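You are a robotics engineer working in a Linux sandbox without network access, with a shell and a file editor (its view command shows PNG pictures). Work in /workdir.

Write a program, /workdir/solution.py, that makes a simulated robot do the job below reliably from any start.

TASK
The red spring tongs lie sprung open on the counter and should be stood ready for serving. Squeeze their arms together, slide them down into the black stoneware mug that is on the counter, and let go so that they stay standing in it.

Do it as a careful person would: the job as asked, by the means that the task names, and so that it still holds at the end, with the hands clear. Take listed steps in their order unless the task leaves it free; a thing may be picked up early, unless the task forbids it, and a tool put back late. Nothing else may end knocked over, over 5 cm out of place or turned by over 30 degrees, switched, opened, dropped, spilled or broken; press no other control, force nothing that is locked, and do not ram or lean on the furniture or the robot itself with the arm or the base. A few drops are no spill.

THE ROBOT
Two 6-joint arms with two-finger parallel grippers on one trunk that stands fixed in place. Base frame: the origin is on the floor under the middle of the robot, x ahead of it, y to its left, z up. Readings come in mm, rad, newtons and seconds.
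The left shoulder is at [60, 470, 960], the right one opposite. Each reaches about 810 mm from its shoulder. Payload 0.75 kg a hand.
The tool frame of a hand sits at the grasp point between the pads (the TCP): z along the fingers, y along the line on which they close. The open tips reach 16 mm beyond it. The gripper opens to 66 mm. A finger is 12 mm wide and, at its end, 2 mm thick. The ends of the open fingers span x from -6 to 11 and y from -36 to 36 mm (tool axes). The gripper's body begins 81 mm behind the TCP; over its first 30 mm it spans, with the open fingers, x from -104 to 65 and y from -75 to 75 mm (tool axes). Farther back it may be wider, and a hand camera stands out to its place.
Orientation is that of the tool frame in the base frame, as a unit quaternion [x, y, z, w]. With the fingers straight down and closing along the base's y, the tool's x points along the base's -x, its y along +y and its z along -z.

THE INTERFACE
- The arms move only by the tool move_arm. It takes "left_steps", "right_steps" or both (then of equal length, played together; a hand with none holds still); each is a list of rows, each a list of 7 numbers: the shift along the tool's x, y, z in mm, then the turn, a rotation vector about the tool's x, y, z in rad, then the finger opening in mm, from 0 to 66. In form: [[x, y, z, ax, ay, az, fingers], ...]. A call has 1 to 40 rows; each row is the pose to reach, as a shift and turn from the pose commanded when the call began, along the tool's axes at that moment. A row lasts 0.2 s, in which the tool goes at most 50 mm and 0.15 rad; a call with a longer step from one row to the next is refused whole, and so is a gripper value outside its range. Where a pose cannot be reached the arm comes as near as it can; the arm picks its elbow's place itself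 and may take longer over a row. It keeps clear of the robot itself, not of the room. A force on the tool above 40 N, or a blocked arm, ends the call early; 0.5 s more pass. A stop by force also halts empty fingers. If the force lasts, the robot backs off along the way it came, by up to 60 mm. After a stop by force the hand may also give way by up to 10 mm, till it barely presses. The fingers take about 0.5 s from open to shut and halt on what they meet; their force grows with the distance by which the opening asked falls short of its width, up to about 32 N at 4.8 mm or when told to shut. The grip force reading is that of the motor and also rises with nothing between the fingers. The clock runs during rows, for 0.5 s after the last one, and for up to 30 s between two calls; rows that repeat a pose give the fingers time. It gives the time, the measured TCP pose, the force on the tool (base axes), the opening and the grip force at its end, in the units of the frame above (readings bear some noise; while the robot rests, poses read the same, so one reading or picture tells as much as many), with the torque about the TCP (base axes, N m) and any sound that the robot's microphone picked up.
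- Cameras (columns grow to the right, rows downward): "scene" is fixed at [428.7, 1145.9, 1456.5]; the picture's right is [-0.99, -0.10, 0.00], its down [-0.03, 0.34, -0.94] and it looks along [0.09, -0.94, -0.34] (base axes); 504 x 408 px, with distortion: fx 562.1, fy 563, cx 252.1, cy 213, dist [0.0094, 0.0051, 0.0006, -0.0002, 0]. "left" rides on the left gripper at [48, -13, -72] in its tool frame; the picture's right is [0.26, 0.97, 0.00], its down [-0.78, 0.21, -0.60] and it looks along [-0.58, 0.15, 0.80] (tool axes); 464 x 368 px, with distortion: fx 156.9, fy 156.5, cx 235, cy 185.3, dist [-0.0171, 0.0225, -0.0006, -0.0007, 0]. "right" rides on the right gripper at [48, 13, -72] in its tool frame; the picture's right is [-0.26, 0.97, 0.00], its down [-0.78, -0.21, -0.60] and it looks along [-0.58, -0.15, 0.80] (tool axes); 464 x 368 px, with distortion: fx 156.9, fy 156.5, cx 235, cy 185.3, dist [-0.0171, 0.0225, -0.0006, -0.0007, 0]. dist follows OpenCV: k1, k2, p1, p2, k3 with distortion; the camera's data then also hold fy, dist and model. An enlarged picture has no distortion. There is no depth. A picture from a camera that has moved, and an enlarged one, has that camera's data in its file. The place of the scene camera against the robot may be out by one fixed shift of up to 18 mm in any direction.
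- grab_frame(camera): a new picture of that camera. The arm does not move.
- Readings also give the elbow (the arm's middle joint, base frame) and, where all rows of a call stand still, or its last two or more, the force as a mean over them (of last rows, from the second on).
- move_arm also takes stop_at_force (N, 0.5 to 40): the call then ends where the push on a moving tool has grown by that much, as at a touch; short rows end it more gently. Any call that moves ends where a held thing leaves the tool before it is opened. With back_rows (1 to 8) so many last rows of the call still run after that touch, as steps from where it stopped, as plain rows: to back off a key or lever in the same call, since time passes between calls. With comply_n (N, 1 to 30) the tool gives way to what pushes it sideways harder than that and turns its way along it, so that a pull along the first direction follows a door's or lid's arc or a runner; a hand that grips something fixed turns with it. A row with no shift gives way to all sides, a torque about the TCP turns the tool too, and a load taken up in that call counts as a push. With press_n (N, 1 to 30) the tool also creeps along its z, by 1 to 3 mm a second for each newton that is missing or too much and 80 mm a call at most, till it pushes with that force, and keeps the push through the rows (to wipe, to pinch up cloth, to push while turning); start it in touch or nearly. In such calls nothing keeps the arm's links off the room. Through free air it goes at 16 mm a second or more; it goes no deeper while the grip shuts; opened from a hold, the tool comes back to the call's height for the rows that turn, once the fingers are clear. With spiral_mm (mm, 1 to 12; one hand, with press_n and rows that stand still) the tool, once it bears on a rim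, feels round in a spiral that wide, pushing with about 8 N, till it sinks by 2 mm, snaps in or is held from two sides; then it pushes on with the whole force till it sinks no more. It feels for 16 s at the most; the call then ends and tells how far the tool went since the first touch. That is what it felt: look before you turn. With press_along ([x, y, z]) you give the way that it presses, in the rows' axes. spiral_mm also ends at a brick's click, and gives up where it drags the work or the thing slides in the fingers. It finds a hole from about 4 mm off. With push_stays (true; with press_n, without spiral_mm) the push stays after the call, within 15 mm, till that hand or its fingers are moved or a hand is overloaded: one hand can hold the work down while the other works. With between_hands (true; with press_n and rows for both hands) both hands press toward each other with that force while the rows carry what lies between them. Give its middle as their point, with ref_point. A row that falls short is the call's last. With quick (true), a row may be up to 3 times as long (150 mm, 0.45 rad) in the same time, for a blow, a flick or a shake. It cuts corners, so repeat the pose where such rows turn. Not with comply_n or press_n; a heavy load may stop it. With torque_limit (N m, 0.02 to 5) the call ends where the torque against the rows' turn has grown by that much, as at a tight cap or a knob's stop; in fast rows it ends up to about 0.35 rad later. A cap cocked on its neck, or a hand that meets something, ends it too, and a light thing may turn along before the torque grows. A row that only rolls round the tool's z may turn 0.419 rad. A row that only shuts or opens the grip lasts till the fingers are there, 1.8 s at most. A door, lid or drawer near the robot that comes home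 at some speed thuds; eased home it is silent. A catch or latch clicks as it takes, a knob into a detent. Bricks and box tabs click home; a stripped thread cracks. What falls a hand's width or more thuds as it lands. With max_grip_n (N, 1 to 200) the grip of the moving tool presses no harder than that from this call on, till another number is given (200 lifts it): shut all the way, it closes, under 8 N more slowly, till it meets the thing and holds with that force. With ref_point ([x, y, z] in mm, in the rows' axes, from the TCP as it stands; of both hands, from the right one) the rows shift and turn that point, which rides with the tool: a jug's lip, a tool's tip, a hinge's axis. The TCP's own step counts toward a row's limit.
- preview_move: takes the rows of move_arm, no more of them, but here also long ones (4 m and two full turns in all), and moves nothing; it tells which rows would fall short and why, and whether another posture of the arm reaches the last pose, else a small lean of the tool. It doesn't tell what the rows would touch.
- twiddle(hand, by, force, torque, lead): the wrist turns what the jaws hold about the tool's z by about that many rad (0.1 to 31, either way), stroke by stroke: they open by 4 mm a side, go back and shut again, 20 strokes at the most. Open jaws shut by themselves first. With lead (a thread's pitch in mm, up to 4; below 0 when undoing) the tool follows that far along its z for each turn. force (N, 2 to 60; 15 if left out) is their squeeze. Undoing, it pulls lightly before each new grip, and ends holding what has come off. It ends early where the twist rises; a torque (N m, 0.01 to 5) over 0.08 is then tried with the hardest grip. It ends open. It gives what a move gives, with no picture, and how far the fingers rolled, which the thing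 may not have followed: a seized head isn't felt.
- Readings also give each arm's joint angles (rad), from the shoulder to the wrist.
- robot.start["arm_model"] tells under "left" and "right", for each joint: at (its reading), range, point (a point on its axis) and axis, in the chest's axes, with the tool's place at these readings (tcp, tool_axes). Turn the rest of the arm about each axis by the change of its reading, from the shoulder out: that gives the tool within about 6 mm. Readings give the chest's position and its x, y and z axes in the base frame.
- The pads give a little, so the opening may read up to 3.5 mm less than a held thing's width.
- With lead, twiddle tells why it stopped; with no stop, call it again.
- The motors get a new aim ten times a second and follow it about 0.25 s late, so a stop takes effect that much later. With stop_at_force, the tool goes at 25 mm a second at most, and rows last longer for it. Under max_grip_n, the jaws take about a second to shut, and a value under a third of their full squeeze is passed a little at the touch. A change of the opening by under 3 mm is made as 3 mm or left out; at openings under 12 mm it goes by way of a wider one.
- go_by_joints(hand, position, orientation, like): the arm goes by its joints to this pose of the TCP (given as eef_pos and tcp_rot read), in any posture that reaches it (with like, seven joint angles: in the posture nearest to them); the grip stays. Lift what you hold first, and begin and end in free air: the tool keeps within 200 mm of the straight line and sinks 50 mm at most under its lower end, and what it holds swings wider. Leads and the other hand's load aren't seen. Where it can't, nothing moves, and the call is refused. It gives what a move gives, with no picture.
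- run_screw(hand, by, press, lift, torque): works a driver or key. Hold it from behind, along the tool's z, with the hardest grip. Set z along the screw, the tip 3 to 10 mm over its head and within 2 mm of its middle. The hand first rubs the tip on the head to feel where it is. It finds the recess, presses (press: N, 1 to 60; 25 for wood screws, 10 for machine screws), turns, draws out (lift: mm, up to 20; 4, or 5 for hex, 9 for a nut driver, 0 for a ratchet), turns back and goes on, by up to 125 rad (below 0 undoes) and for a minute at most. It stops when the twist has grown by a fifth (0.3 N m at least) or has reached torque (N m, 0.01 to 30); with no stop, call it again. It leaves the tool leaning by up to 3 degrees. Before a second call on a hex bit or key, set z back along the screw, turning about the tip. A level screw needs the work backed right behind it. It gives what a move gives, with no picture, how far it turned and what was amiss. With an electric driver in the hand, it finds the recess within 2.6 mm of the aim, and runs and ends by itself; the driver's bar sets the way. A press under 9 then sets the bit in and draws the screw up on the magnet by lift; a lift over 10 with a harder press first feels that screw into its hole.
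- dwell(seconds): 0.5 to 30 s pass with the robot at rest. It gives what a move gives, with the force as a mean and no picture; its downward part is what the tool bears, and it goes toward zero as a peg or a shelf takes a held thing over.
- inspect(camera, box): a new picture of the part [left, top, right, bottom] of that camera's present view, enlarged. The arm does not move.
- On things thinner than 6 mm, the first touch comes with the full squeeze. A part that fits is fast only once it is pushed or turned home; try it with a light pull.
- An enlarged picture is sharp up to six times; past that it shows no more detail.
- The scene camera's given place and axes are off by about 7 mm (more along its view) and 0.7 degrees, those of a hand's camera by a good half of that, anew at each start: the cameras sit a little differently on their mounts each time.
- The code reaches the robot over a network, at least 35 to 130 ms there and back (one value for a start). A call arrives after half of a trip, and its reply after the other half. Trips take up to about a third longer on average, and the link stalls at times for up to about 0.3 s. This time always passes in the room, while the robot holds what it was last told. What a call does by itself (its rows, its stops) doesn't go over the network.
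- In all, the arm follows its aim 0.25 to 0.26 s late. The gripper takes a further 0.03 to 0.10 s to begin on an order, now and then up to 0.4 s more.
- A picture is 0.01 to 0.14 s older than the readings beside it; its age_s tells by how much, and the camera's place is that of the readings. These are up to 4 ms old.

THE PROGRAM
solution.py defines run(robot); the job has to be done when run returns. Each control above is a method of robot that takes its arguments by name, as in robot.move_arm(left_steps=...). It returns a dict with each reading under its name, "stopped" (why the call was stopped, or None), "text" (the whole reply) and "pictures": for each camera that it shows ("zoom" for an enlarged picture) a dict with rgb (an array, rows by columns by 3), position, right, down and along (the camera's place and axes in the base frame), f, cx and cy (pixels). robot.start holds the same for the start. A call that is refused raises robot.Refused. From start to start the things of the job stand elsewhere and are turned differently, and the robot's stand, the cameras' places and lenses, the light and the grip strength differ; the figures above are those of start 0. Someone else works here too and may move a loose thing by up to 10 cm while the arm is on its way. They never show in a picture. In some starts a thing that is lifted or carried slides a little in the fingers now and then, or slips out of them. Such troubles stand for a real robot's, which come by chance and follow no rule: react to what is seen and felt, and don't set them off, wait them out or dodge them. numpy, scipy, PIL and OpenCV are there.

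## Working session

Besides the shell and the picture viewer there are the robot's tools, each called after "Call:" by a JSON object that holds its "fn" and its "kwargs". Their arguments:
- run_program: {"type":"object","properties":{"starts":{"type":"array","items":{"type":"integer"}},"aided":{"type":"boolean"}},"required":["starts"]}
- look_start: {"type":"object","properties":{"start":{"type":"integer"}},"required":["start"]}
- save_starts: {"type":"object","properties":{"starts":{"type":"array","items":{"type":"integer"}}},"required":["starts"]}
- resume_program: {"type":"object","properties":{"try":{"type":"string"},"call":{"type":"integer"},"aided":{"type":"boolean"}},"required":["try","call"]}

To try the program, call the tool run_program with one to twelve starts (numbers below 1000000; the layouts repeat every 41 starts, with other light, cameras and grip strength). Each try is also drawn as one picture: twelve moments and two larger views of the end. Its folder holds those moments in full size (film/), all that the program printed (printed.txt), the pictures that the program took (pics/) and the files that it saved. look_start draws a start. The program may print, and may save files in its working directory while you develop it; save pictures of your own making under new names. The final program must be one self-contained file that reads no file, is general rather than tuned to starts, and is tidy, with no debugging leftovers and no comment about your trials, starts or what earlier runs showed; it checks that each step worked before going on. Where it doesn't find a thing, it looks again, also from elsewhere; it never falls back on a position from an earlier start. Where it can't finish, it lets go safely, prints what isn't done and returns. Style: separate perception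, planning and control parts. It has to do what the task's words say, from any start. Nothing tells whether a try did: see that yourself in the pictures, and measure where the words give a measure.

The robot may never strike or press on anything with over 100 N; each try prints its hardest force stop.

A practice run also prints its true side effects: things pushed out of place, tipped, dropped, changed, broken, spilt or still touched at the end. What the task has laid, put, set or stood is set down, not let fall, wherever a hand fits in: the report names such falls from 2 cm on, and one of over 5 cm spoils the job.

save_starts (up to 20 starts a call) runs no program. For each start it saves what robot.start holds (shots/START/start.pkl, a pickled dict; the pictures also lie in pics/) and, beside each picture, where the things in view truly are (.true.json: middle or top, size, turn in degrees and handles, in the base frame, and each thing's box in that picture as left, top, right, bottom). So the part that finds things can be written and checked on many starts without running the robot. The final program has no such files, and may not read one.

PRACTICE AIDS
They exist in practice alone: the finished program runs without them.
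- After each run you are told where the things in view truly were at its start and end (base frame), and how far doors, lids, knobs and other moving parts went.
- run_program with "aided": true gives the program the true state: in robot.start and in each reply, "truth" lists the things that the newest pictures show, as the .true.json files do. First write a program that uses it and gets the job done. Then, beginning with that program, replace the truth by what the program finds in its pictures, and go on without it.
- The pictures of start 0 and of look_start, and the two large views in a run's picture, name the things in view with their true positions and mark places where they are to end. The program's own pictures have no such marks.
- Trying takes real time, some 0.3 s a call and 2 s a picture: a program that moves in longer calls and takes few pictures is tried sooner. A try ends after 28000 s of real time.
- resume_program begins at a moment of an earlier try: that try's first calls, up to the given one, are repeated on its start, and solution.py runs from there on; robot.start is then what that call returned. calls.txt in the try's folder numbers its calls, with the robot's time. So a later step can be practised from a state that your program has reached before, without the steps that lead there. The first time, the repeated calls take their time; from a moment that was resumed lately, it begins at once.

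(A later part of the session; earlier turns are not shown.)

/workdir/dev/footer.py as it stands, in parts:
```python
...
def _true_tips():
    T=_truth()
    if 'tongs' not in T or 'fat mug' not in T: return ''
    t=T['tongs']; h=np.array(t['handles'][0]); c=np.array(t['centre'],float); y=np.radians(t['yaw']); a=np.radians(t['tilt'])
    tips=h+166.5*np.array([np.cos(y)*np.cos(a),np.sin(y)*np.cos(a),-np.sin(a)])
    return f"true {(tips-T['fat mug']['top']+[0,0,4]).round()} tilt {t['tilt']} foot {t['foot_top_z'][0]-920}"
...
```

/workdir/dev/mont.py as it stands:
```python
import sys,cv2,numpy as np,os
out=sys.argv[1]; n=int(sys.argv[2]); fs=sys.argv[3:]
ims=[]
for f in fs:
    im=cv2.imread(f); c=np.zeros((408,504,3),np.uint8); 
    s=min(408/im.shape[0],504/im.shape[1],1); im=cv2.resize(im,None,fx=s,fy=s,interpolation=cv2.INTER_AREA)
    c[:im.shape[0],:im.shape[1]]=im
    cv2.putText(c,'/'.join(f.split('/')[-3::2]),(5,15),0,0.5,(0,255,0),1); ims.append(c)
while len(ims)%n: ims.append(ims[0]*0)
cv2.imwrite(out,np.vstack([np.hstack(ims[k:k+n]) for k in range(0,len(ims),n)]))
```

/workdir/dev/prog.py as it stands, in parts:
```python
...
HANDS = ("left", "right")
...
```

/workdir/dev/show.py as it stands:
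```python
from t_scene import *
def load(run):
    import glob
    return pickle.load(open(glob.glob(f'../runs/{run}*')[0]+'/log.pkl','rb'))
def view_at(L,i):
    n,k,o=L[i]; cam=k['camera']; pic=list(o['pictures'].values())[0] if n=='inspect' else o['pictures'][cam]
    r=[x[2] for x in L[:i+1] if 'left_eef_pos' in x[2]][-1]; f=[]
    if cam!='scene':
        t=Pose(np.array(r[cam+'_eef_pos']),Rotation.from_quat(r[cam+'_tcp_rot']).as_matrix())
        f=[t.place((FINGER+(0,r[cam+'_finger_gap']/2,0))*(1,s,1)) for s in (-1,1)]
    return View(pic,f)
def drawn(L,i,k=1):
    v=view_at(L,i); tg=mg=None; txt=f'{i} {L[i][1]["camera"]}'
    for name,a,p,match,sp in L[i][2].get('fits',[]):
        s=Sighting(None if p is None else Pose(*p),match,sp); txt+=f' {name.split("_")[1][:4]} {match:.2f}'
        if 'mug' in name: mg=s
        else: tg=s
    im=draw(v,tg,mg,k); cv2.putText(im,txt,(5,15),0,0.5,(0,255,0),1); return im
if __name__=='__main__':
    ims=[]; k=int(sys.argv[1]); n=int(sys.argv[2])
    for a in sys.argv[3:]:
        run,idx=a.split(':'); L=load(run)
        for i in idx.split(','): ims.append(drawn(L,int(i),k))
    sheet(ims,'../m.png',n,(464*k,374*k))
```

```bash
cd /workdir/runs; sed -i 's/  */ /g' 010_*/events.txt; grep -v -e 'follow' -e find_lying -e 'track_lying' 010_start0/events.txt | cut -c1-150 | sed -n '8,75p'; echo; grep -B3 -A3 STOP 010_start0/events.txt | cut -c1-190
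```

```text
[25] find_mug scene insp 0.80 [ 708. -103. 951.] lean [-1. 1.] err [-21. 27. 31.] 0.1s
[27] plan right s95 p0 r0 f1 relay False
[29] plan right s95 p-5 r7 f1 relay False
[31] plan right s95 p-10 r7 f1 relay False
[46] grip right gap 11.8 31.5
[50] find_mug left insp 0.67 [ 729. -137. 926.] lean [1. 1.] err [ 0. -7. 6.] 0.1s
[50] track_held_tongs left insp 0.61 [ 681. -85. 1224.] dir [ 0.1 0.06 -0.99] sp -0.012 err [ 10. -14. 4.] 0.2s
[52] find_mug left insp 0.76 [ 716. -134. 911.] lean [ 1. -0.] err [-13. -4. -9.] 0.1s
[52] track_held_tongs left insp 0.59 [ 671. -86. 1210.] dir [ 0.11 0.04 -0.99] sp -0.016 err [ -0. -15. -10.] 0.1s
[53] correct_hold tips [-27. 54. 130.] dir [0.15 0.03] from [[-34.0, 59.0, 132.0], [-30.0, 55.0, 133.0]] true [-70. 40. 135.] tilt 98 foot 130.0
[55] find_mug left insp 0.76 [ 724. -132. 932.] lean [0. 2.] err [-5. -2. 12.] 0.1s
[55] track_held_tongs left insp 0.76 [ 698. -128. 1229.] dir [ 0.13 0.02 -0.99] sp -0.014 err [-4. -3. 7.] 0.2s
[55] correct_hold tips [ 1. -1. 130.] dir [0.15 0.03] from [[-4.0, 3.0, 132.0]] true [-40. -14. 137.] tilt 98 foot 131.0
[57] find_mug left insp 0.74 [ 725. -134. 930.] lean [0. 2.] err [-4. -4. 10.] 0.1s
[57] track_held_tongs left insp 0.74 [ 705. -126. 1206.] dir [ 0.12 -0. -0.99] sp -0.014 err [-3. -6. 7.] 0.2s
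[57] correct_hold tips [ 4. -1. 108.] dir [0.14 0.01] from [[-1.0, 4.0, 111.0]] true [-32. -7. 114.] tilt 97 foot 109.0
[59] find_mug left insp 0.68 [ 716. -121. 936.] lean [1. 1.] err [-13. 9. 16.] 0.1s
[59] track_held_tongs left insp 0.75 [ 708. -127. 1169.] dir [ 0.11 -0. -0.99] sp -0.013 err [-2. -6. 7.] 0.2s
[59] lower False tips [ 6. -1. 72.]
[61] find_mug scene grab 0.89 [ 714. -137. 940.] lean [0. 1.] err [-15. -7. 20.] 0.4s
[62] find_mug scene insp 0.81 [ 707. -102. 951.] lean [-1. 1.] err [-22. 28. 31.] 0.1s
[66] find_mug left insp 0.81 [ 723. -132. 932.] lean [0. 2.] err [-6. -2. 12.] 0.1s
[66] track_held_tongs left insp 0.73 [ 691. -124. 1243.] dir [ 0.2 0.01 -0.98] sp -0.015 err [-4. -1. 7.] 0.1s
[68] find_mug left insp 0.80 [ 713. -132. 913.] lean [ 0. -0.] err [-16. -2. -7.] 0.1s
[68] track_held_tongs left insp 0.67 [ 687. -135. 1223.] dir [ 0.2 0.02 -0.98] sp -0.018 err [ -9. -12. -13.] 0.1s
[69] correct_hold tips [ 2. 3. 148.] dir [ 0.24 -0. ] from [[0.0, 5.0, 148.0], [6.0, 2.0, 147.0]] true [-58. -16. 153.] tilt 102 foot 147.0
[71] find_mug left insp 0.75 [ 724. -133. 931.] lean [0. 2.] err [-5. -3. 11.] 0.1s
[71] track_held_tongs left insp 0.80 [ 704. -132. 1230.] dir [ 0.12 0.02 -0.99] sp -0.014 err [-4. -4. 7.] 0.1s
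[71] correct_hold tips [ 0. 0. 133.] dir [0.15 0.02] from [[-1.0, 0.0, 134.0]] true [-31. -15. 138.] tilt 97 foot 132.0
[73] find_mug left insp 0.68 [ 718. -122. 935.] lean [0. 1.] err [-11. 8. 15.] 0.1s
[73] track_held_tongs left insp 0.76 [ 710. -129. 1202.] dir [ 0.11 0. -0.99] sp -0.015 err [-5. -4. 7.] 0.1s
[73] correct_hold tips [ 3. -0. 105.] dir [0.13 0. ] from [[9.0, -7.0, 101.0]] true [-23. -10. 109.] tilt 96 foot 105.0
[75] find_mug left insp 0.74 [ 706. -112. 942.] lean [ 2. -0.] err [-23. 18. 22.] 0.1s
[75] track_held_tongs left insp 0.78 [ 713. -131. 1168.] dir [ 0.12 -0.01 -0.99] sp -0.014 err [-4. -5. 7.] 0.2s
[75] lower False tips [ 6. -2. 72.]
[77] find_mug scene grab 0.89 [ 714. -137. 940.] lean [0. 1.] err [-15. -7. 20.] 0.3s
[78] find_mug scene insp 0.73 [705. -95. 953.] lean [-1. 1.] err [-24. 35. 33.] 0.1s
[82] find_mug left insp 0.78 [ 725. -134. 931.] lean [0. 2.] err [-4. -4. 11.] 0.1s
[82] track_held_tongs left insp 0.76 [ 704. -118. 1229.] dir [ 0.17 0.02 -0.99] sp -0.013 err [-3. -4. 7.] 0.1s
[84] find_mug left insp 0.72 [ 711. -131. 914.] lean [ 0. -0.] err [-18. -1. -6.] 0.1s
[84] track_held_tongs left insp 0.71 [ 697. -127. 1209.] dir [ 0.17 0.03 -0.99] sp -0.017 err [-10. -13. -13.] 0.2s
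[85] correct_hold tips [ 9. 11. 132.] dir [0.2 0.01] from [[7.0, 13.0, 134.0], [14.0, 9.0, 130.0]] true [-41. -6. 138.] tilt 100 foot 132.0
[87] find_mug left insp 0.74 [ 725. -132. 932.] lean [0. 2.] err [-4. -2. 12.] 0.1s
[87] track_held_tongs left insp 0.80 [ 706. -132. 1226.] dir [ 0.12 0.01 -0.99] sp -0.014 err [-2. -6. 6.] 0.2s
[87] correct_hold tips [ 0. -2. 128.] dir [0.15 0.01] from [[0.0, -3.0, 128.0]] true [-32. -13. 135.] tilt 97 foot 129.0
[89] find_mug left insp 0.71 [ 723. -131. 933.] lean [-0. 2.] err [-6. -1. 13.] 0.1s
[89] track_held_tongs left insp 0.77 [ 707. -126. 1208.] dir [ 0.11 -0.01 -0.99] sp -0.015 err [-4. -4. 7.] 0.2s
[89] correct_hold tips [ 3. -0. 110.] dir [ 0.14 -0. ] from [[3.0, -0.0, 110.0]] true [-29. -9. 116.] tilt 97 foot 110.0
[91] find_mug left insp 0.62 [ 714. -114. 938.] lean [ 1. -1.] err [-15. 16. 18.] 0.1s
[91] track_held_tongs left insp 0.74 [ 710. -126. 1172.] dir [ 0.11 0. -0.99] sp -0.015 err [-3. -6. 8.] 0.2s
[91] lower False tips [ 5. 1. 74.]
[93] find_mug scene grab 0.89 [ 718. -156. 933.] lean [0. 1.] err [-11. -26. 13.] 0.4s
[94] find_mug scene insp 0.77 [706. -97. 953.] lean [-1. 1.] err [-23. 33. 33.] 0.1s
[98] find_mug left insp 0.78 [ 724. -133. 932.] lean [0. 2.] err [-5. -3. 12.] 0.1s
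[98] track_held_tongs left insp 0.76 [ 706. -129. 1228.] dir [ 0.16 0.01 -0.99] sp -0.014 err [-4. -3. 7.] 0.1s
[100] find_mug left insp 0.73 [ 713. -132. 914.] lean [ 0. -0.] err [-16. -2. -6.] 0.1s
[100] track_held_tongs left insp 0.70 [ 701. -138. 1208.] dir [ 0.16 0.02 -0.99] sp -0.017 err [ -9. -13. -13.] 0.1s
[101] correct_hold tips [ 11. -2. 131.] dir [0.2 0. ] from [[9.0, 0.0, 132.0], [14.0, -4.0, 130.0]] true [-36. -15. 137.] tilt 99 foot 131.0
[103] find_mug left insp 0.74 [ 726. -135. 929.] lean [1. 2.] err [-3. -5. 9.] 0.1s
[103] track_held_tongs left insp 0.80 [ 702. -130. 1231.] dir [ 0.12 0.02 -0.99] sp -0.014 err [-4. -3. 7.] 0.2s
[103] correct_hold tips [ 1. -0. 134.] dir [0.16 0.02] from [[-5.0, 4.0, 137.0]] true [-34. -14. 139.] tilt 97 foot 134.0
[105] find_mug left insp 0.68 [ 726. -135. 929.] lean [1. 2.] err [-3. -5. 9.] 0.1s
[105] track_held_tongs left insp 0.77 [ 708. -126. 1204.] dir [ 0.11 0. -0.99] sp -0.014 err [-5. -3. 8.] 0.2s
[105] correct_hold tips [ 4. 1. 106.] dir [0.14 0. ] from [[-1.0, 7.0, 110.0]] true [-25. -8. 110.] tilt 96 foot 106.0
[107] find_mug left insp 0.70 [ 718. -122. 936.] lean [0. 1.] err [-11. 8. 16.] 0.1s
[107] track_held_tongs left insp 0.74 [ 711. -130. 1168.] dir [ 0.11 -0.01 -0.99] sp -0.014 err [-4. -6. 7.] 0.2s
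[107] correct_hold tips [ 5. -3. 72.] dir [ 0.13 -0.01] from [[11.0, -10.0, 67.0]] true [-22. -9. 75.] tilt 96 foot 70.0
[109] find_mug left insp 0.77 [ 708. -113. 941.] lean [1. 0.] err [-21. 17. 21.] 0.1s

[115] follow right [ 410. -266. 987.] err [0.3 0.5 1.9] q [ 0.6 0.2 1.5 -0.1 1.5 2.2] F7 gap 11.8 t214.1
[116] follow right [ 411. -273. 953.] err [ 1.1 0.8 16.4] q [ 0.6 0.2 1.6 -0.2 1.4 2.2] F32 gap 11.8 t216.4
[117] follow right [ 412. -273. 944.] err [2.1 1.1 7.3] q [ 0.6 0.2 1.6 -0.2 1.3 2.2] F34 gap 11.8 t217.8
[118] STOP stopped in row 2 (right hand): the force on the tool passed its limit at 40 N (the readings are from after the stop); the commanded pose is now the me
[118] grip right gap 23.8 2.6
[119] grip right gap 65.9 0.1
[120] follow right [ 410. -264. 986.] err [-3.2 2. 1.1] q [ 0.6 0.2 1.5 -0.2 1.5 2.2] F10 gap 65.9 t222.1
--
[138] track_lying_tongs right grab 0.69 [ 411. -274. 942.] dir [0.07 1. 0.05] sp 0.108 err [-6. -5. 7.] 0.1s
[139] follow right [ 414. -273. 947.] err [ 2. -0.4 0. ] q [0.5 0.3 1.5 0.1 1.5 2.1] F14 gap 65.9 t250.4
[140] track_lying_tongs right grab 0.77 [ 412. -275. 940.] dir [0.09 1. 0.05] sp 0.109 err [-5. -6. 5.] 0.2s
[141] STOP stopped in row 3 (right hand): the held thing left the tool; the commanded pose is now the measured one
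[141] grip right gap 25.8 3.7
[142] grip right gap 65.9 0.0
[143] follow right [ 415. -273. 1041.] err [ 0.9 0.1 -4.1] q [0.5 0.3 1.3 0.1 1.8 2.1] F10 gap 65.9 t257.9
```

```bash
cd /workdir/runs; grep -h -e correct_hold -e lower 010_start{1,2,5,6}/events.txt | cut -c1-170
```

```text
[36] correct_hold tips [ 9. -33. 133.] dir [-0.12 0. ] from [[9.0, -34.0, 133.0], [50.0, -7.0, 114.0]] true [ 23. -18. 137.] tilt 85 foot 132.0
[38] correct_hold tips [ -1. -3. 126.] dir [-0.05 0.01] from [[-2.0, -7.0, 128.0]] true [ 7. 1. 134.] tilt 88 foot 129.0
[40] correct_hold tips [ -0. 1. 104.] dir [-0.06 0.02] from [[-1.0, -2.0, 106.0]] true [ 10. 10. 113.] tilt 87 foot 108.0
[42] correct_hold tips [-1. 2. 76.] dir [-0.06 0.01] from [[-1.0, 0.0, 78.0]] true [ 8. 10. 86.] tilt 87 foot 82.0
[44] correct_hold tips [-3. -1. 29.] dir [-0.07 0.02] from [[-3.0, 0.0, 29.0]] true [ 8. 8. 40.] tilt 86 foot 35.0
[45] lower True tips [-3. 2. 2.]
[30] correct_hold tips [-16. -13. 134.] dir [ 0.02 -0.15] from [[-6.0, -11.0, 129.0], [-13.0, -8.0, 129.0]] true [-28. 29. 139.] tilt 98 foot 134.0
[32] correct_hold tips [ 2. -2. 120.] dir [ 0.03 -0.11] from [[8.0, -1.0, 117.0]] true [-14. 30. 126.] tilt 97 foot 120.0
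[34] correct_hold tips [ 2. -5. 105.] dir [ 0.05 -0.13] from [[10.0, -3.0, 99.0]] true [-21. 32. 110.] tilt 98 foot 105.0
[36] correct_hold tips [ 1. -3. 85.] dir [ 0.06 -0.14] from [[12.0, 0.0, 77.0]] true [-28. 35. 91.] tilt 99 foot 85.0
[38] correct_hold tips [-2. -4. 28.] dir [ 0.05 -0.11] from [[-21.0, -8.0, 47.0]] true [-25. 31. 36.] tilt 99 foot 29.0
[39] lower True tips [ 4. -2. 2.]
[48] correct_hold tips [ 65. 32. 139.] dir [0.31 0.35] from [[75.0, 24.0, 134.0]] true [-94. -18. 140.] tilt 124 foot 129.0
[50] correct_hold tips [ 12. 5. 130.] dir [0.19 0.09] from [[29.0, -11.0, 122.0]] true [-94. 43. 118.] tilt 109 foot 117.0
[52] correct_hold tips [ 6. 1. 114.] dir [0.16 0.07] from [[23.0, -18.0, 102.0]] true [-84. 50. 98.] tilt 106 foot 98.0
[54] correct_hold tips [14. 0. 83.] dir [0.16 0.03] from [[20.0, -5.0, 79.0]] true [-85. 61. 60.] tilt 107 foot 66.0
[56] correct_hold tips [-2. 28. 9.] dir [0.18 0.07] from [[6.0, 24.0, -10.0]] true [-87. 60. 4.] tilt 106 foot 5.0
[58] correct_hold tips [-6. 9. 15.] dir [0.13 0.03] from [[-4.0, 6.0, 7.0]] true [-68. 46. 17.] tilt 101 foot 19.0
[60] lower False tips [ 4. 0. 28.]
[70] correct_hold tips [ 68. 27. 136.] dir [0.5 0.07] from [[56.0, 34.0, 135.0], [60.0, 42.0, 148.0]] true [-76. 6. 119.] tilt 107 foot 122.0
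[72] correct_hold tips [ 2. 10. 120.] dir [0.21 0.18] from [[-19.0, 25.0, 129.0]] true [-55. -63. 123.] tilt 106 foot 117.0
[74] correct_hold tips [ 6. 8. 111.] dir [0.22 0.2 ] from [[-3.0, 15.0, 115.0]] true [-48. -73. 115.] tilt 107 foot 108.0
[76] correct_hold tips [ 5. 7. 72.] dir [0.2 0.19] from [[-8.0, 16.0, 80.0]] true [-36. -76. 75.] tilt 106 foot 68.0
[78] correct_hold tips [11. 1. 35.] dir [0.18 0.21] from [[27.0, -12.0, 25.0]] true [-29. -78. 29.] tilt 106 foot 22.0
[80] lower True tips [10. 7. 18.]
[36] correct_hold tips [ 7. -33. 125.] dir [-0. -0.18] from [[13.0, -32.0, 121.0], [11.0, -25.0, 116.0]] true [ 4. 23. 128.] tilt 100 foot 124.0
[38] correct_hold tips [ 1. -6. 119.] dir [ 0.02 -0.12] from [[1.0, -7.0, 118.0]] true [ -9. 30. 126.] tilt 97 foot 121.0
[40] correct_hold tips [ 0. -4. 104.] dir [ 0.04 -0.14] from [[0.0, -4.0, 104.0]] true [-13. 37. 111.] tilt 98 foot 106.0
[42] correct_hold tips [ 2. -2. 79.] dir [ 0.05 -0.15] from [[10.0, 1.0, 72.0]] true [-16. 35. 84.] tilt 98 foot 79.0
[44] correct_hold tips [ -9. -10. 28.] dir [ 0.03 -0.12] from [[-14.0, -12.0, 28.0]] true [-13. 28. 39.] tilt 97 foot 34.0
[46] correct_hold tips [ 8. -0. 35.] dir [ 0.04 -0.13] from [[17.0, 4.0, 27.0]] true [-7. 39. 42.] tilt 98 foot 37.0
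[47] lower True tips [ 1. -5. 2.]
```

```bash
cd /workdir/runs; sed -i 's/np.cos(y)\*np.cos(a),np.sin(y)\*np.cos(a)/np.cos(y)*abs(np.cos(a)),np.sin(y)*abs(np.cos(a))/' ../dev/footer.py; awk -F'[][]' '$2>=30 && $2<=62' 010_start5/events.txt | cut -c1-140; echo; grep -v -e 'follow' -e find_lying -e 'track_lying' 010_start8/events.txt | cut -c1-130 | sed -n '3,50p'
```

```text
[30] find_lying_tongs scene grab 0.52 [391. -76. 936.] dir [ 0.26 -0.97 0.01] sp 0.120 err [ 0. -19. 2.] 0.4s
[31] find_lying_tongs scene insp 0.51 [391. -77. 936.] dir [ 0.25 -0.97 0.01] sp 0.106 err [ -0. -20. 2.] 0.6s
[31] plan right s110 p0 r0 f1 relay False
[32] follow right [ 381. -104. 1054.] err [-0.1 3.9 -4.7] q [ 0.8 0.5 0.9 0. 1.8 -1. ] F10 gap 66.0 t58.4
[33] find_lying_tongs right grab 0.84 [388. -56. 940.] dir [ 0.21 -0.98 -0.01] sp 0.110 err [-3. 1. 6.] 0.3s
[33] plan right s110 p0 r7 f1 relay False
[34] follow right [389. -74. 991.] err [-0.3 -0.2 -1.5] q [ 0.9 0.6 1. -0. 1.6 -0.9] F9 gap 66.0 t61.5
[35] track_lying_tongs right grab 0.82 [388. -56. 941.] dir [ 0.2 -0.98 0. ] sp 0.114 err [-3. 1. 7.] 0.1s
[36] follow right [391. -71. 968.] err [ 0.6 0.8 -0.6] q [ 0.9 0.6 1. -0. 1.5 -0.9] F7 gap 66.0 t63.2
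[37] track_lying_tongs right grab 0.82 [388. -47. 936.] dir [ 0.2 -0.98 0.01] sp 0.111 err [-3. 10. 2.] 0.1s
[38] follow right [392. -62. 945.] err [0.7 0.7 0.3] q [ 0.9 0.6 1.1 -0. 1.4 -0.9] F8 gap 66.0 t64.9
[39] track_lying_tongs right grab 0.80 [389. -50. 937.] dir [ 0.2 -0.98 0. ] sp 0.111 err [-2. 7. 3.] 0.1s
[40] grip right gap 11.7 22.1
[41] follow right [ 362. -99. 1042.] err [-0.8 -1.2 -2.6] q [ 0.9 0.4 1. -0. 1.7 -0.9] F10 gap 12.0 t70.4
[42] follow right [ 632. -120. 1205.] err [ 1.9 -3.5 2.7] q [ 0.7 0.5 1. -1.5 0.6 1.5] F3 gap 12.0 t78.2
[43] follow left [ 507. 51. 1177.] err [ 0.9 -2.7 -2.3] q [-0.6 0.4 0.9 -0.5 0.9 0.5] F15 gap 65.4 t83.5
[44] find_mug left insp 0.75 [ 608. -101. 918.] lean [3. 1.] err [-28. 8. -2.] 0.1s
[44] track_held_tongs left insp 0.53 [ 630. -115. 1197.] dir [ 0.37 0.24 -0.9 ] sp -0.015 err [ 1. -17. -3.] 0.2s
[45] follow left [ 304. -14. 1226.] err [ 0.5 -0.1 -2.4] q [-1.3 0.3 0.9 0.7 1.3 -0.9] F8 gap 65.4 t87.5
[46] find_mug left insp 0.65 [627. -94. 903.] lean [2. 1.] err [ -9. 15. -17.] 0.1s
[46] track_held_tongs left insp 0.26 [ 605. -96. 1237.] dir [ 0.05 0.19 -0.98] sp -0.011 err [-25. 2. 38.] 0.2s
[47] follow left [ 507. 53. 1179.] err [-0.2 1.3 1.9] q [-0.6 0.4 0.9 -0.5 0.9 0.5] F6 gap 65.4 t91.4
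[48] find_mug scene insp 0.73 [639. -97. 933.] lean [0. 1.] err [ 3. 12. 13.] 0.1s
[48] track_held_tongs scene insp 0.14 [ 636. -67. 1176.] dir [ 0.39 0.07 -0.92] sp -0.012 err [ 6. 30. -22.] 0.1s
[48] correct_hold tips [ 65. 32. 139.] dir [0.31 0.35] from [[75.0, 24.0, 134.0]] true [-94. -18. 140.] tilt 124 foot 129.0
[49] follow right [ 598. -97. 1200.] err [-0.2 3.4 -7. ] q [ 0.8 0.5 0.9 -1. 0.7 0.7] F9 gap 12.0 t95.3
[50] find_mug left insp 0.77 [ 609. -102. 918.] lean [3. 1.] err [-27. 7. -2.] 0.1s
[50] track_held_tongs left insp 0.48 [ 609. -113. 1201.] dir [ 0.21 0.02 -0.98] sp -0.010 err [ 15. -33. 6.] 0.2s
[50] correct_hold tips [ 12. 5. 130.] dir [0.19 0.09] from [[29.0, -11.0, 122.0]] true [-94. 43. 118.] tilt 109 foot 117.0
[51] follow right [ 597. -95. 1184.] err [-1.9 -1.6 7.7] q [ 0.8 0.5 0.9 -1. 0.8 0.7] F25 gap 12.0 t97.5
[52] find_mug left insp 0.72 [ 611. -103. 917.] lean [3. 1.] err [-25. 6. -3.] 0.1s
[52] track_held_tongs left insp 0.48 [ 611. -115. 1182.] dir [ 0.17 -0.03 -0.99] sp -0.009 err [ 17. -37. 4.] 0.2s
[52] correct_hold tips [ 6. 1. 114.] dir [0.16 0.07] from [[23.0, -18.0, 102.0]] true [-84. 50. 98.] tilt 106 foot 98.0
[53] follow right [ 599. -88. 1149.] err [ 0.8 -0.5 7.5] q [ 0.8 0.5 1. -1.1 0.7 0.7] F8 gap 12.0 t99.8
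[54] find_mug left insp 0.50 [ 619. -108. 916.] lean [1. 1.] err [-18. 1. -7.] 0.1s
[54] track_held_tongs left insp 0.30 [ 609. -109. 1158.] dir [ 0.19 -0.02 -0.98] sp -0.011 err [ 14. -38. 16.] 0.2s
[54] correct_hold tips [14. 0. 83.] dir [0.16 0.03] from [[20.0, -5.0, 79.0]] true [-85. 61. 60.] tilt 107 foot 66.0
[55] follow right [ 595. -87. 1091.] err [ 0.6 0.8 -6.7] q [ 0.8 0.5 1.2 -1.2 0.7 0.9] F5 gap 12.0 t102.3
[56] find_mug left insp 0.71 [ 609. -101. 918.] lean [3. 1.] err [-27. 8. -2.] 0.1s
[56] track_held_tongs left insp 0.41 [ 585. -78. 1071.] dir [ 0.18 0. -0.98] sp -0.012 err [ -5. -9. -13.] 0.2s
[56] correct_hold tips [-2. 28. 9.] dir [0.18 0.07] from [[6.0, 24.0, -10.0]] true [-87. 60. 4.] tilt 106 foot 5.0
[57] follow right [ 608. -104. 1106.] err [ 0.1 2.7 -7.9] q [ 0.8 0.5 1.1 -1. 0.7 0.7] F11 gap 12.3 t104.7
[58] find_mug left insp 0.74 [ 618. -108. 918.] lean [3. 1.] err [-28. 8. -2.] 0.1s
[58] track_held_tongs left insp 0.68 [ 593. -88. 1090.] dir [ 0.13 -0.08 -0.99] sp -0.013 err [-11. -0. -10.] 0.1s
[58] correct_hold tips [-6. 9. 15.] dir [0.13 0.03] from [[-4.0, 6.0, 7.0]] true [-68. 46. 17.] tilt 101 foot 19.0
[59] follow right [ 618. -114. 1120.] err [ 0.9 -0.7 -1.5] q [ 0.7 0.5 1. -0.9 0.7 0.6] F10 gap 12.3 t106.6
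[60] find_mug left insp 0.69 [ 628. -118. 916.] lean [3. 1.] err [-27. 6. -4.] 0.1s
[60] track_held_tongs left insp 0.50 [ 609. -106. 1100.] dir [ 0.07 -0.03 -1. ] sp -0.012 err [ -4. -9. -13.] 0.2s
[60] lower False tips [ 4. 0. 28.]
[61] follow right [ 615. -118. 1233.] err [-2.6 -3.7 9.6] q [ 0.7 0.7 0.3 -0.7 1.1 0.1] F16 gap 12.3 t109.5
[62] find_mug scene grab 0.57 [648. -62. 945.] lean [ 1. -2.] err [-9. 69. 25.] 0.6s

[4] plan right s95 p35 r-7 f0 relay False
[7] plan right s95 p25 r0 f0 relay False
[9] plan right s110 p30 r-7 f0 relay False
[18] STOP stopped in row 3 (right hand): the held thing left the tool; the commanded pose is now the measured one
[18] grip right gap 26.9 3.3
[19] grip right gap 65.8 0.1
[22] find_mug scene grab 0.80 [ 583. -229. 963.] lean [ 1. -1.] 0.6s
[23] find_mug scene insp 0.95 [ 585. -228. 961.] lean [ 0. -1.] 0.1s
[25] plan right s110 p30 r-7 f0 relay False
[27] plan right s110 p25 r0 f0 relay False
[29] plan right s110 p25 r-7 f0 relay False
[36] grip right gap 11.8 32.8
[41] find_mug left insp 0.69 [ 592. -204. 923.] lean [-4. -2.] 0.1s
[41] track_held_tongs left insp 0.70 [ 583. -229. 1200.] dir [ 0.01 0.04 -1. ] sp -0.011 err [ 6. -11. -3.] 0.2s
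[43] find_mug left insp 0.76 [ 590. -182. 889.] lean [-2. -3.] err [ 15. 34. -31.] 0.1s
[43] track_held_tongs left insp 0.68 [ 589. -219. 1157.] dir [ 0.03 -0.01 -1. ] sp -0.016 err [ 12. -0. -46.] 0.2s
[44] correct_hold tips [ 2. -16. 112.] dir [-0.04 -0.01] from [[0.0, -15.0, 111.0], [9.0, -32.0, 103.0]] true [-10. -1. 118.] tilt
[46] find_mug left insp 0.71 [ 593. -204. 922.] lean [-4. -2.] err [18. 12. 2.] 0.1s
[46] track_held_tongs left insp 0.68 [ 574. -215. 1220.] dir [ 0.03 0.06 -1. ] sp -0.012 err [ 5. -11. -3.] 0.2s
[46] correct_hold tips [ -1. -0. 130.] dir [-0. -0.] from [[-6.0, 4.0, 132.0]] true [-12. 14. 137.] tilt 88 foot 133.0
[48] find_mug left insp 0.66 [ 592. -201. 926.] lean [-5. -2.] err [17. 15. 6.] 0.1s
[48] track_held_tongs left insp 0.63 [ 577. -214. 1195.] dir [ 0.04 0.06 -1. ] sp -0.013 err [ 7. -11. -2.] 0.2s
[48] correct_hold tips [ -1. 1. 104.] dir [-0.01 -0. ] from [[-1.0, 1.0, 104.0]] true [-10. 15. 111.] tilt 88 foot 107.0
[50] find_mug left insp 0.48 [ 571. -185. 934.] lean [-1. -4.] err [-4. 31. 14.] 0.1s
[50] lower False tips [-0. 1. 72.]
[52] find_mug scene grab 0.78 [ 583. -229. 962.] lean [ 1. -1.] err [ 8. -13. 42.] 0.7s
[53] find_mug scene insp 0.96 [ 584. -227. 960.] lean [ 0. -1.] err [ 9. -11. 40.] 0.2s
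[56] find_mug left insp 0.70 [ 592. -202. 925.] lean [-5. -2.] err [17. 14. 5.] 0.1s
[56] track_held_tongs left insp 0.74 [ 570. -217. 1226.] dir [ 0.05 0.07 -1. ] sp -0.011 err [ 3. -11. -3.] 0.1s
[58] find_mug left insp 0.76 [ 590. -183. 889.] lean [-2. -3.] err [ 15. 33. -31.] 0.1s
[58] track_held_tongs left insp 0.69 [ 581. -216. 1185.] dir [ 0.05 0.06 -1. ] sp -0.018 err [ 14. -10. -44.] 0.2s
[59] correct_hold tips [ 2. -4. 135.] dir [ 0.02 -0.02] from [[-3.0, 1.0, 136.0], [6.0, -14.0, 131.0]] true [-10. 11. 143.] tilt 8
[61] find_mug left insp 0.71 [ 594. -203. 922.] lean [-4. -2.] err [19. 13. 2.] 0.1s
[61] track_held_tongs left insp 0.73 [ 572. -217. 1224.] dir [ 0.04 0.07 -1. ] sp -0.010 err [ 5. -12. -4.] 0.1s
[61] correct_hold tips [ -1. 0. 134.] dir [-0. -0.] from [[-4.0, 4.0, 137.0]] true [-11. 12. 142.] tilt 89 foot 138.0
[63] find_mug left insp 0.58 [ 596. -205. 919.] lean [-3. -3.] err [21. 11. -1.] 0.1s
[63] track_held_tongs left insp 0.70 [ 580. -216. 1190.] dir [ 0.07 0.04 -1. ] sp -0.011 err [ 9. -10. -3.] 0.2s
[63] correct_hold tips [ 4. -3. 102.] dir [ 0.01 -0. ] from [[1.0, -0.0, 105.0]] true [ -7. 11. 107.] tilt 89 foot 103.0
[65] find_mug left insp 0.56 [ 604. -226. 903.] lean [-0. -2.] err [ 29. -10. -17.] 0.1s
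[65] track_held_tongs left insp 0.76 [ 577. -211. 1160.] dir [ 0.05 0.05 -1. ] sp -0.012 err [12. -9. -3.] 0.2s
[65] lower False tips [-2. 0. 72.]
[67] find_mug scene grab 0.69 [ 584. -228. 959.] lean [ 0. -0.] err [ 9. -12. 39.] 0.6s
[68] find_mug scene insp 0.97 [ 584. -227. 960.] lean [ 1. -1.] err [ 9. -11. 40.] 0.1s
[71] find_mug left insp 0.67 [ 582. -195. 928.] lean [-2. -3.] err [ 7. 21. 8.] 0.1s
[71] track_held_tongs left insp 0.71 [ 565. -211. 1224.] dir [ 0.03 0.07 -1. ] sp -0.011 err [ 1. -9. -3.] 0.2s
[73] find_mug left insp 0.76 [ 590. -181. 891.] lean [-2. -4.] err [ 15. 35. -29.] 0.1s
[73] track_held_tongs left insp 0.75 [ 578. -209. 1183.] dir [ 0.04 0.06 -1. ] sp -0.017 err [ 14. -7. -44.] 0.2s
[74] correct_hold tips [ -5. 2. 132.] dir [-0.01 0.01] from [[-5.0, 3.0, 130.0], [-0.0, -10.0, 127.0]] true [-16. 16. 141.] tilt 8
```

```bash
cd /workdir/dev; python3 show.py 1 4 010_start5:45,47,50,52,54,56,58,60,67,69,72,78
```

```text
Traceback (most recent call last):
  File "/workdir/dev/show.py", line 23, in <module>
    for i in idx.split(','): ims.append(drawn(L,int(i),k))
                                        ~~~~~^^^^^^^^^^^^
  File "/workdir/dev/show.py", line 13, in drawn
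    v=view_at(L,i); tg=mg=None; txt=f'{i} {L[i][1]["camera"]}'
  File "/workdir/dev/show.py", line 6, in view_at
    n,k,o=L[i]; cam=k['camera']; pic=list(o['pictures'].values())[0] if n=='inspect' else o['pictures'][cam]
                    ~^^^^^^^^^^
KeyError: 'camera'
```

View /workdir/m.png

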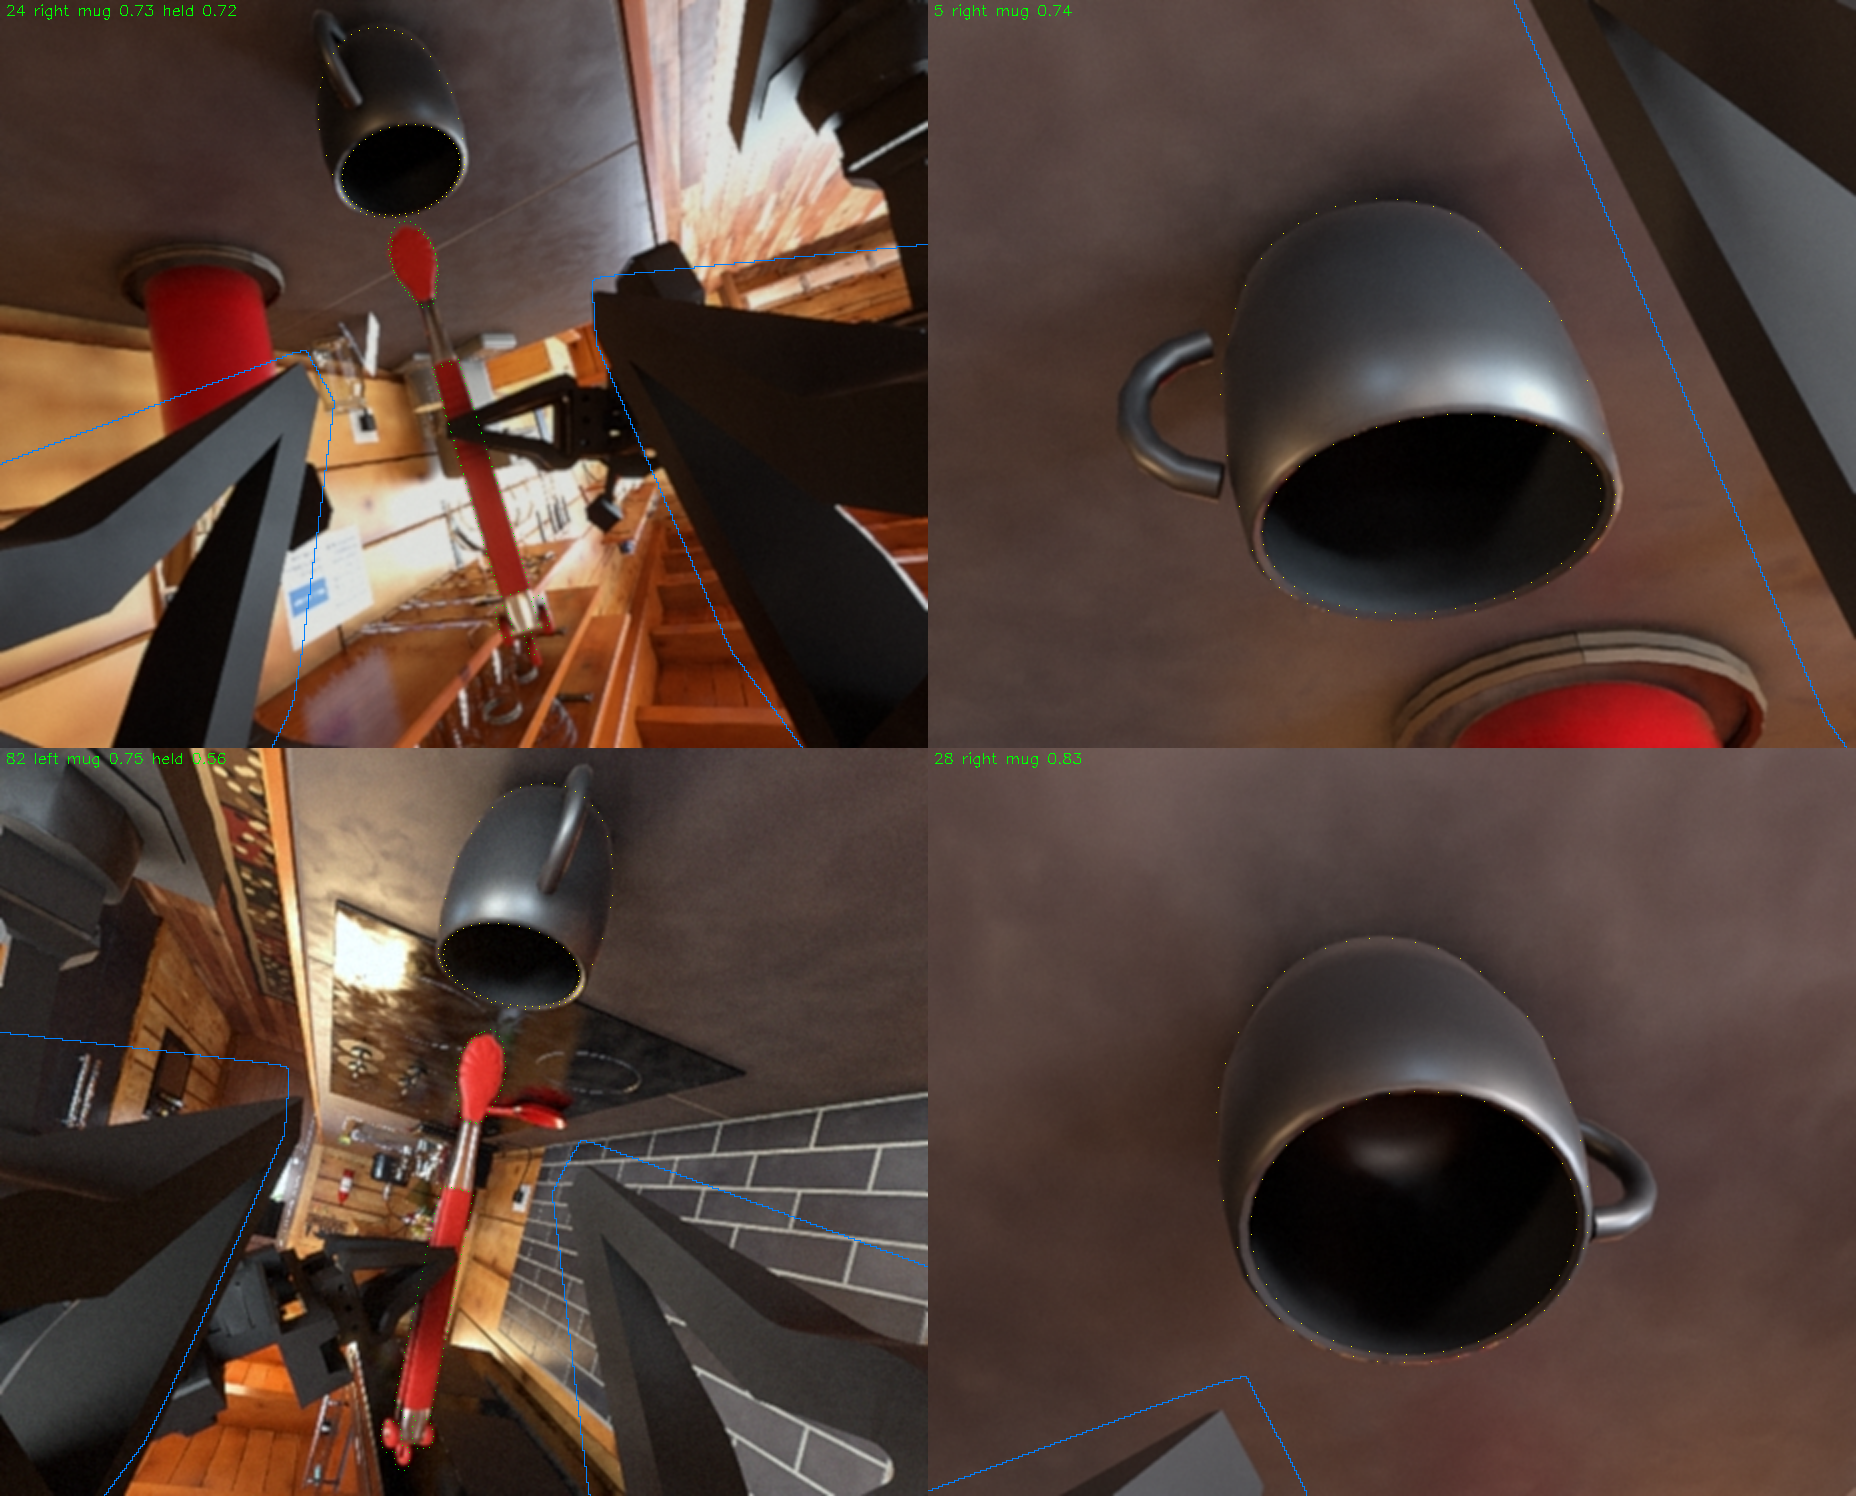

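```bash
cd /workdir/dev; python3 show.py 1 4 010_start5:44,46,48,50,54,56,60,72 010_start8:46,50,65 010_start0:59
```

```text
(no output)
```

View /workdir/m.png

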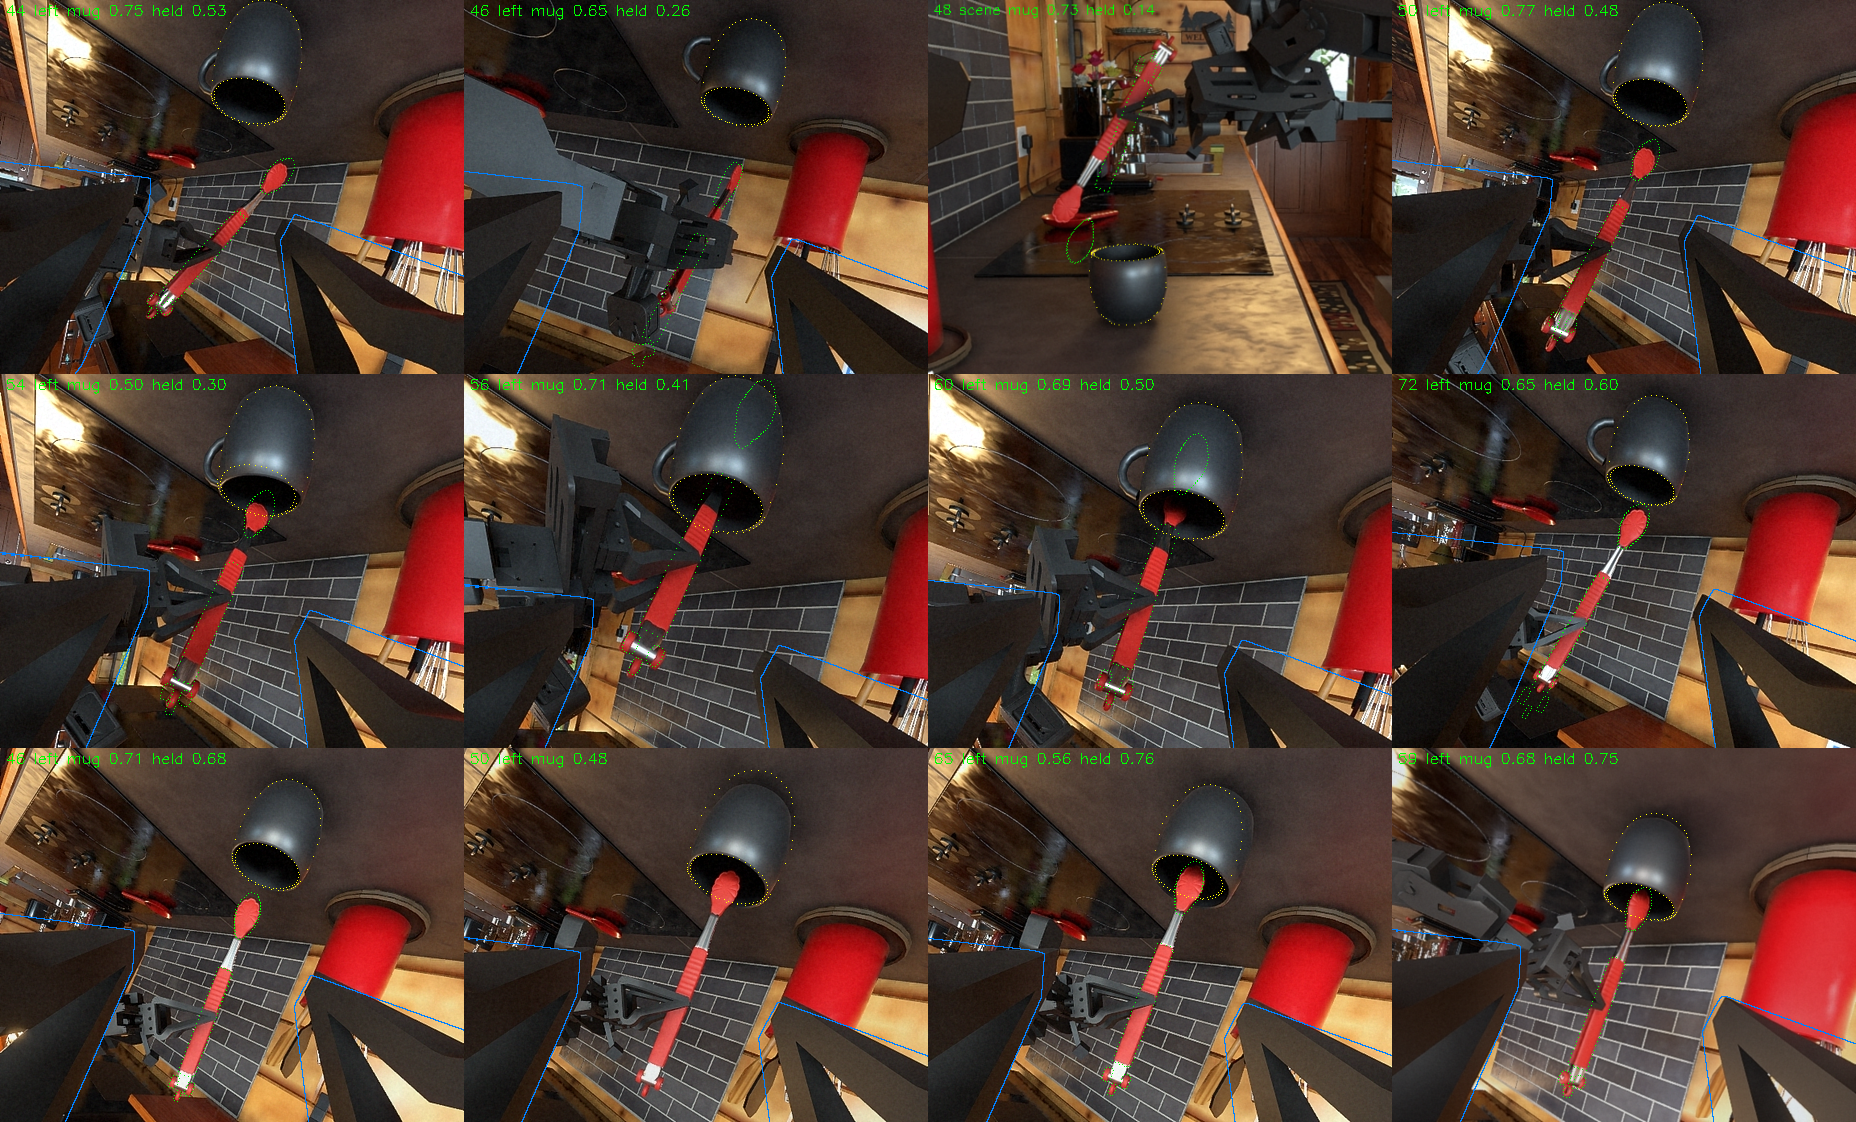

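```bash
cd /workdir/dev; cat > tr.py <<'E'
from show import *
L=load(sys.argv[1]); a,b=int(sys.argv[2]),int(sys.argv[3])
for i,(n,k,o) in enumerate(L):
    if a<=i<=b:
        t={x['name']:x for x in o.get('truth',[]) or []}.get('tongs')
        print(i,n,k.get('camera',''),[ (o[h+'_finger_gap'],o[h+'_gripper_force']) for h in HANDS] if n=='move_arm' else '', {x:t[x] for x in ('handles','yaw','tilt','foot_top_z')} if t else '', [k for k in o if 'sound' in k or 'heard' in k])
E
python3 tr.py 010_start5 18 29; python3 tr.py 010_start5 39 44; ls ../runs/010_start5/film; python3 mont.py ../m.png 4 ../runs/010_start5/film/*0[2-9]*.png
```

```text
18 move_arm  [(10.8, 20.0), (66.0, 0.0)] {'handles': [[537.0, 118.0, 935.0]], 'yaw': 19.0, 'tilt': 0, 'foot_top_z': [920.0, 950.0]} []
19 move_arm  [(11.1, 20.0), (66.0, 0.0)] {'handles': [[500.0, 141.0, 1014.0]], 'yaw': 20.0, 'tilt': 0, 'foot_top_z': [999.0, 1029.0]} []
20 move_arm  [(10.8, 20.4), (66.0, 0.0)] {'handles': [[358.0, -16.0, 1043.0]], 'yaw': -84.0, 'tilt': 10, 'foot_top_z': [1001.0, 1076.0]} []
21 move_arm  [(11.1, 20.4), (66.0, 0.0)] {'handles': [[367.0, -37.0, 963.0]], 'yaw': -84.0, 'tilt': 10, 'foot_top_z': [920.0, 996.0]} []
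22 move_arm  [(11.1, 20.0), (66.0, 0.1)] {'handles': [[377.0, -57.0, 934.0]], 'yaw': -85.0, 'tilt': 0, 'foot_top_z': [919.0, 950.0]} []
23 move_arm  [(11.1, 20.4), (66.0, 0.1)] {'handles': [[377.0, -58.0, 934.0]], 'yaw': -85.0, 'tilt': 1, 'foot_top_z': [919.0, 950.0]} []
24 move_arm  [(64.5, 0.0), (66.0, 0.1)] {'handles': [[391.0, -57.0, 934.0]], 'yaw': -76.0, 'tilt': 0, 'foot_top_z': [919.0, 950.0]} []
25 move_arm  [(65.4, 0.2), (66.0, 0.0)] {'handles': [[391.0, -57.0, 934.0]], 'yaw': -76.0, 'tilt': 0, 'foot_top_z': [919.0, 950.0]} []
26 move_arm  [(65.4, 0.1), (66.0, 0.0)] {'handles': [[391.0, -57.0, 934.0]], 'yaw': -76.0, 'tilt': 0, 'foot_top_z': [919.0, 950.0]} []
27 move_arm  [(65.4, 0.2), (66.0, 0.1)] {'handles': [[391.0, -57.0, 934.0]], 'yaw': -76.0, 'tilt': 0, 'foot_top_z': [919.0, 950.0]} []
28 grab_frame scene  {'handles': [[391.0, -57.0, 934.0]], 'yaw': -76.0, 'tilt': 0, 'foot_top_z': [919.0, 950.0]} []
29 inspect scene  {'handles': [[391.0, -57.0, 934.0]], 'yaw': -76.0, 'tilt': 0, 'foot_top_z': [919.0, 950.0]} []
39 grab_frame right  {'handles': [[391.0, -57.0, 934.0]], 'yaw': -76.0, 'tilt': 0, 'foot_top_z': [919.0, 950.0]} []
40 move_arm  [(65.4, 0.1), (11.7, 22.1)] {'handles': [[378.0, -57.0, 934.0]], 'yaw': -84.0, 'tilt': 5, 'foot_top_z': [917.0, 952.0]} []
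41 move_arm  [(65.4, 0.0), (12.0, 21.8)] {'handles': [[350.0, -98.0, 1037.0]], 'yaw': -82.0, 'tilt': 33, 'foot_top_z': [933.0, 1106.0]} []
42 move_arm  [(65.4, 0.1), (12.0, 21.8)] {'handles': [[629.0, -98.0, 1202.0]], 'yaw': 19.0, 'tilt': 124, 'foot_top_z': [1054.0, 1296.0]} []
43 move_arm  [(65.4, 0.0), (12.0, 22.2)] {'handles': [[629.0, -98.0, 1200.0]], 'yaw': 19.0, 'tilt': 124, 'foot_top_z': [1051.0, 1294.0]} []
44 inspect left  {'handles': [[629.0, -98.0, 1200.0]], 'yaw': 19.0, 'tilt': 124, 'foot_top_z': [1051.0, 1294.0]} []
00_0s.png
01_2s.png
02_22s.png
03_36s.png
04_49s.png
05_58s.png
06_78s.png
07_91s.png
08_110s.png
09_126s.png
10_150s.png
11_164s.png
```

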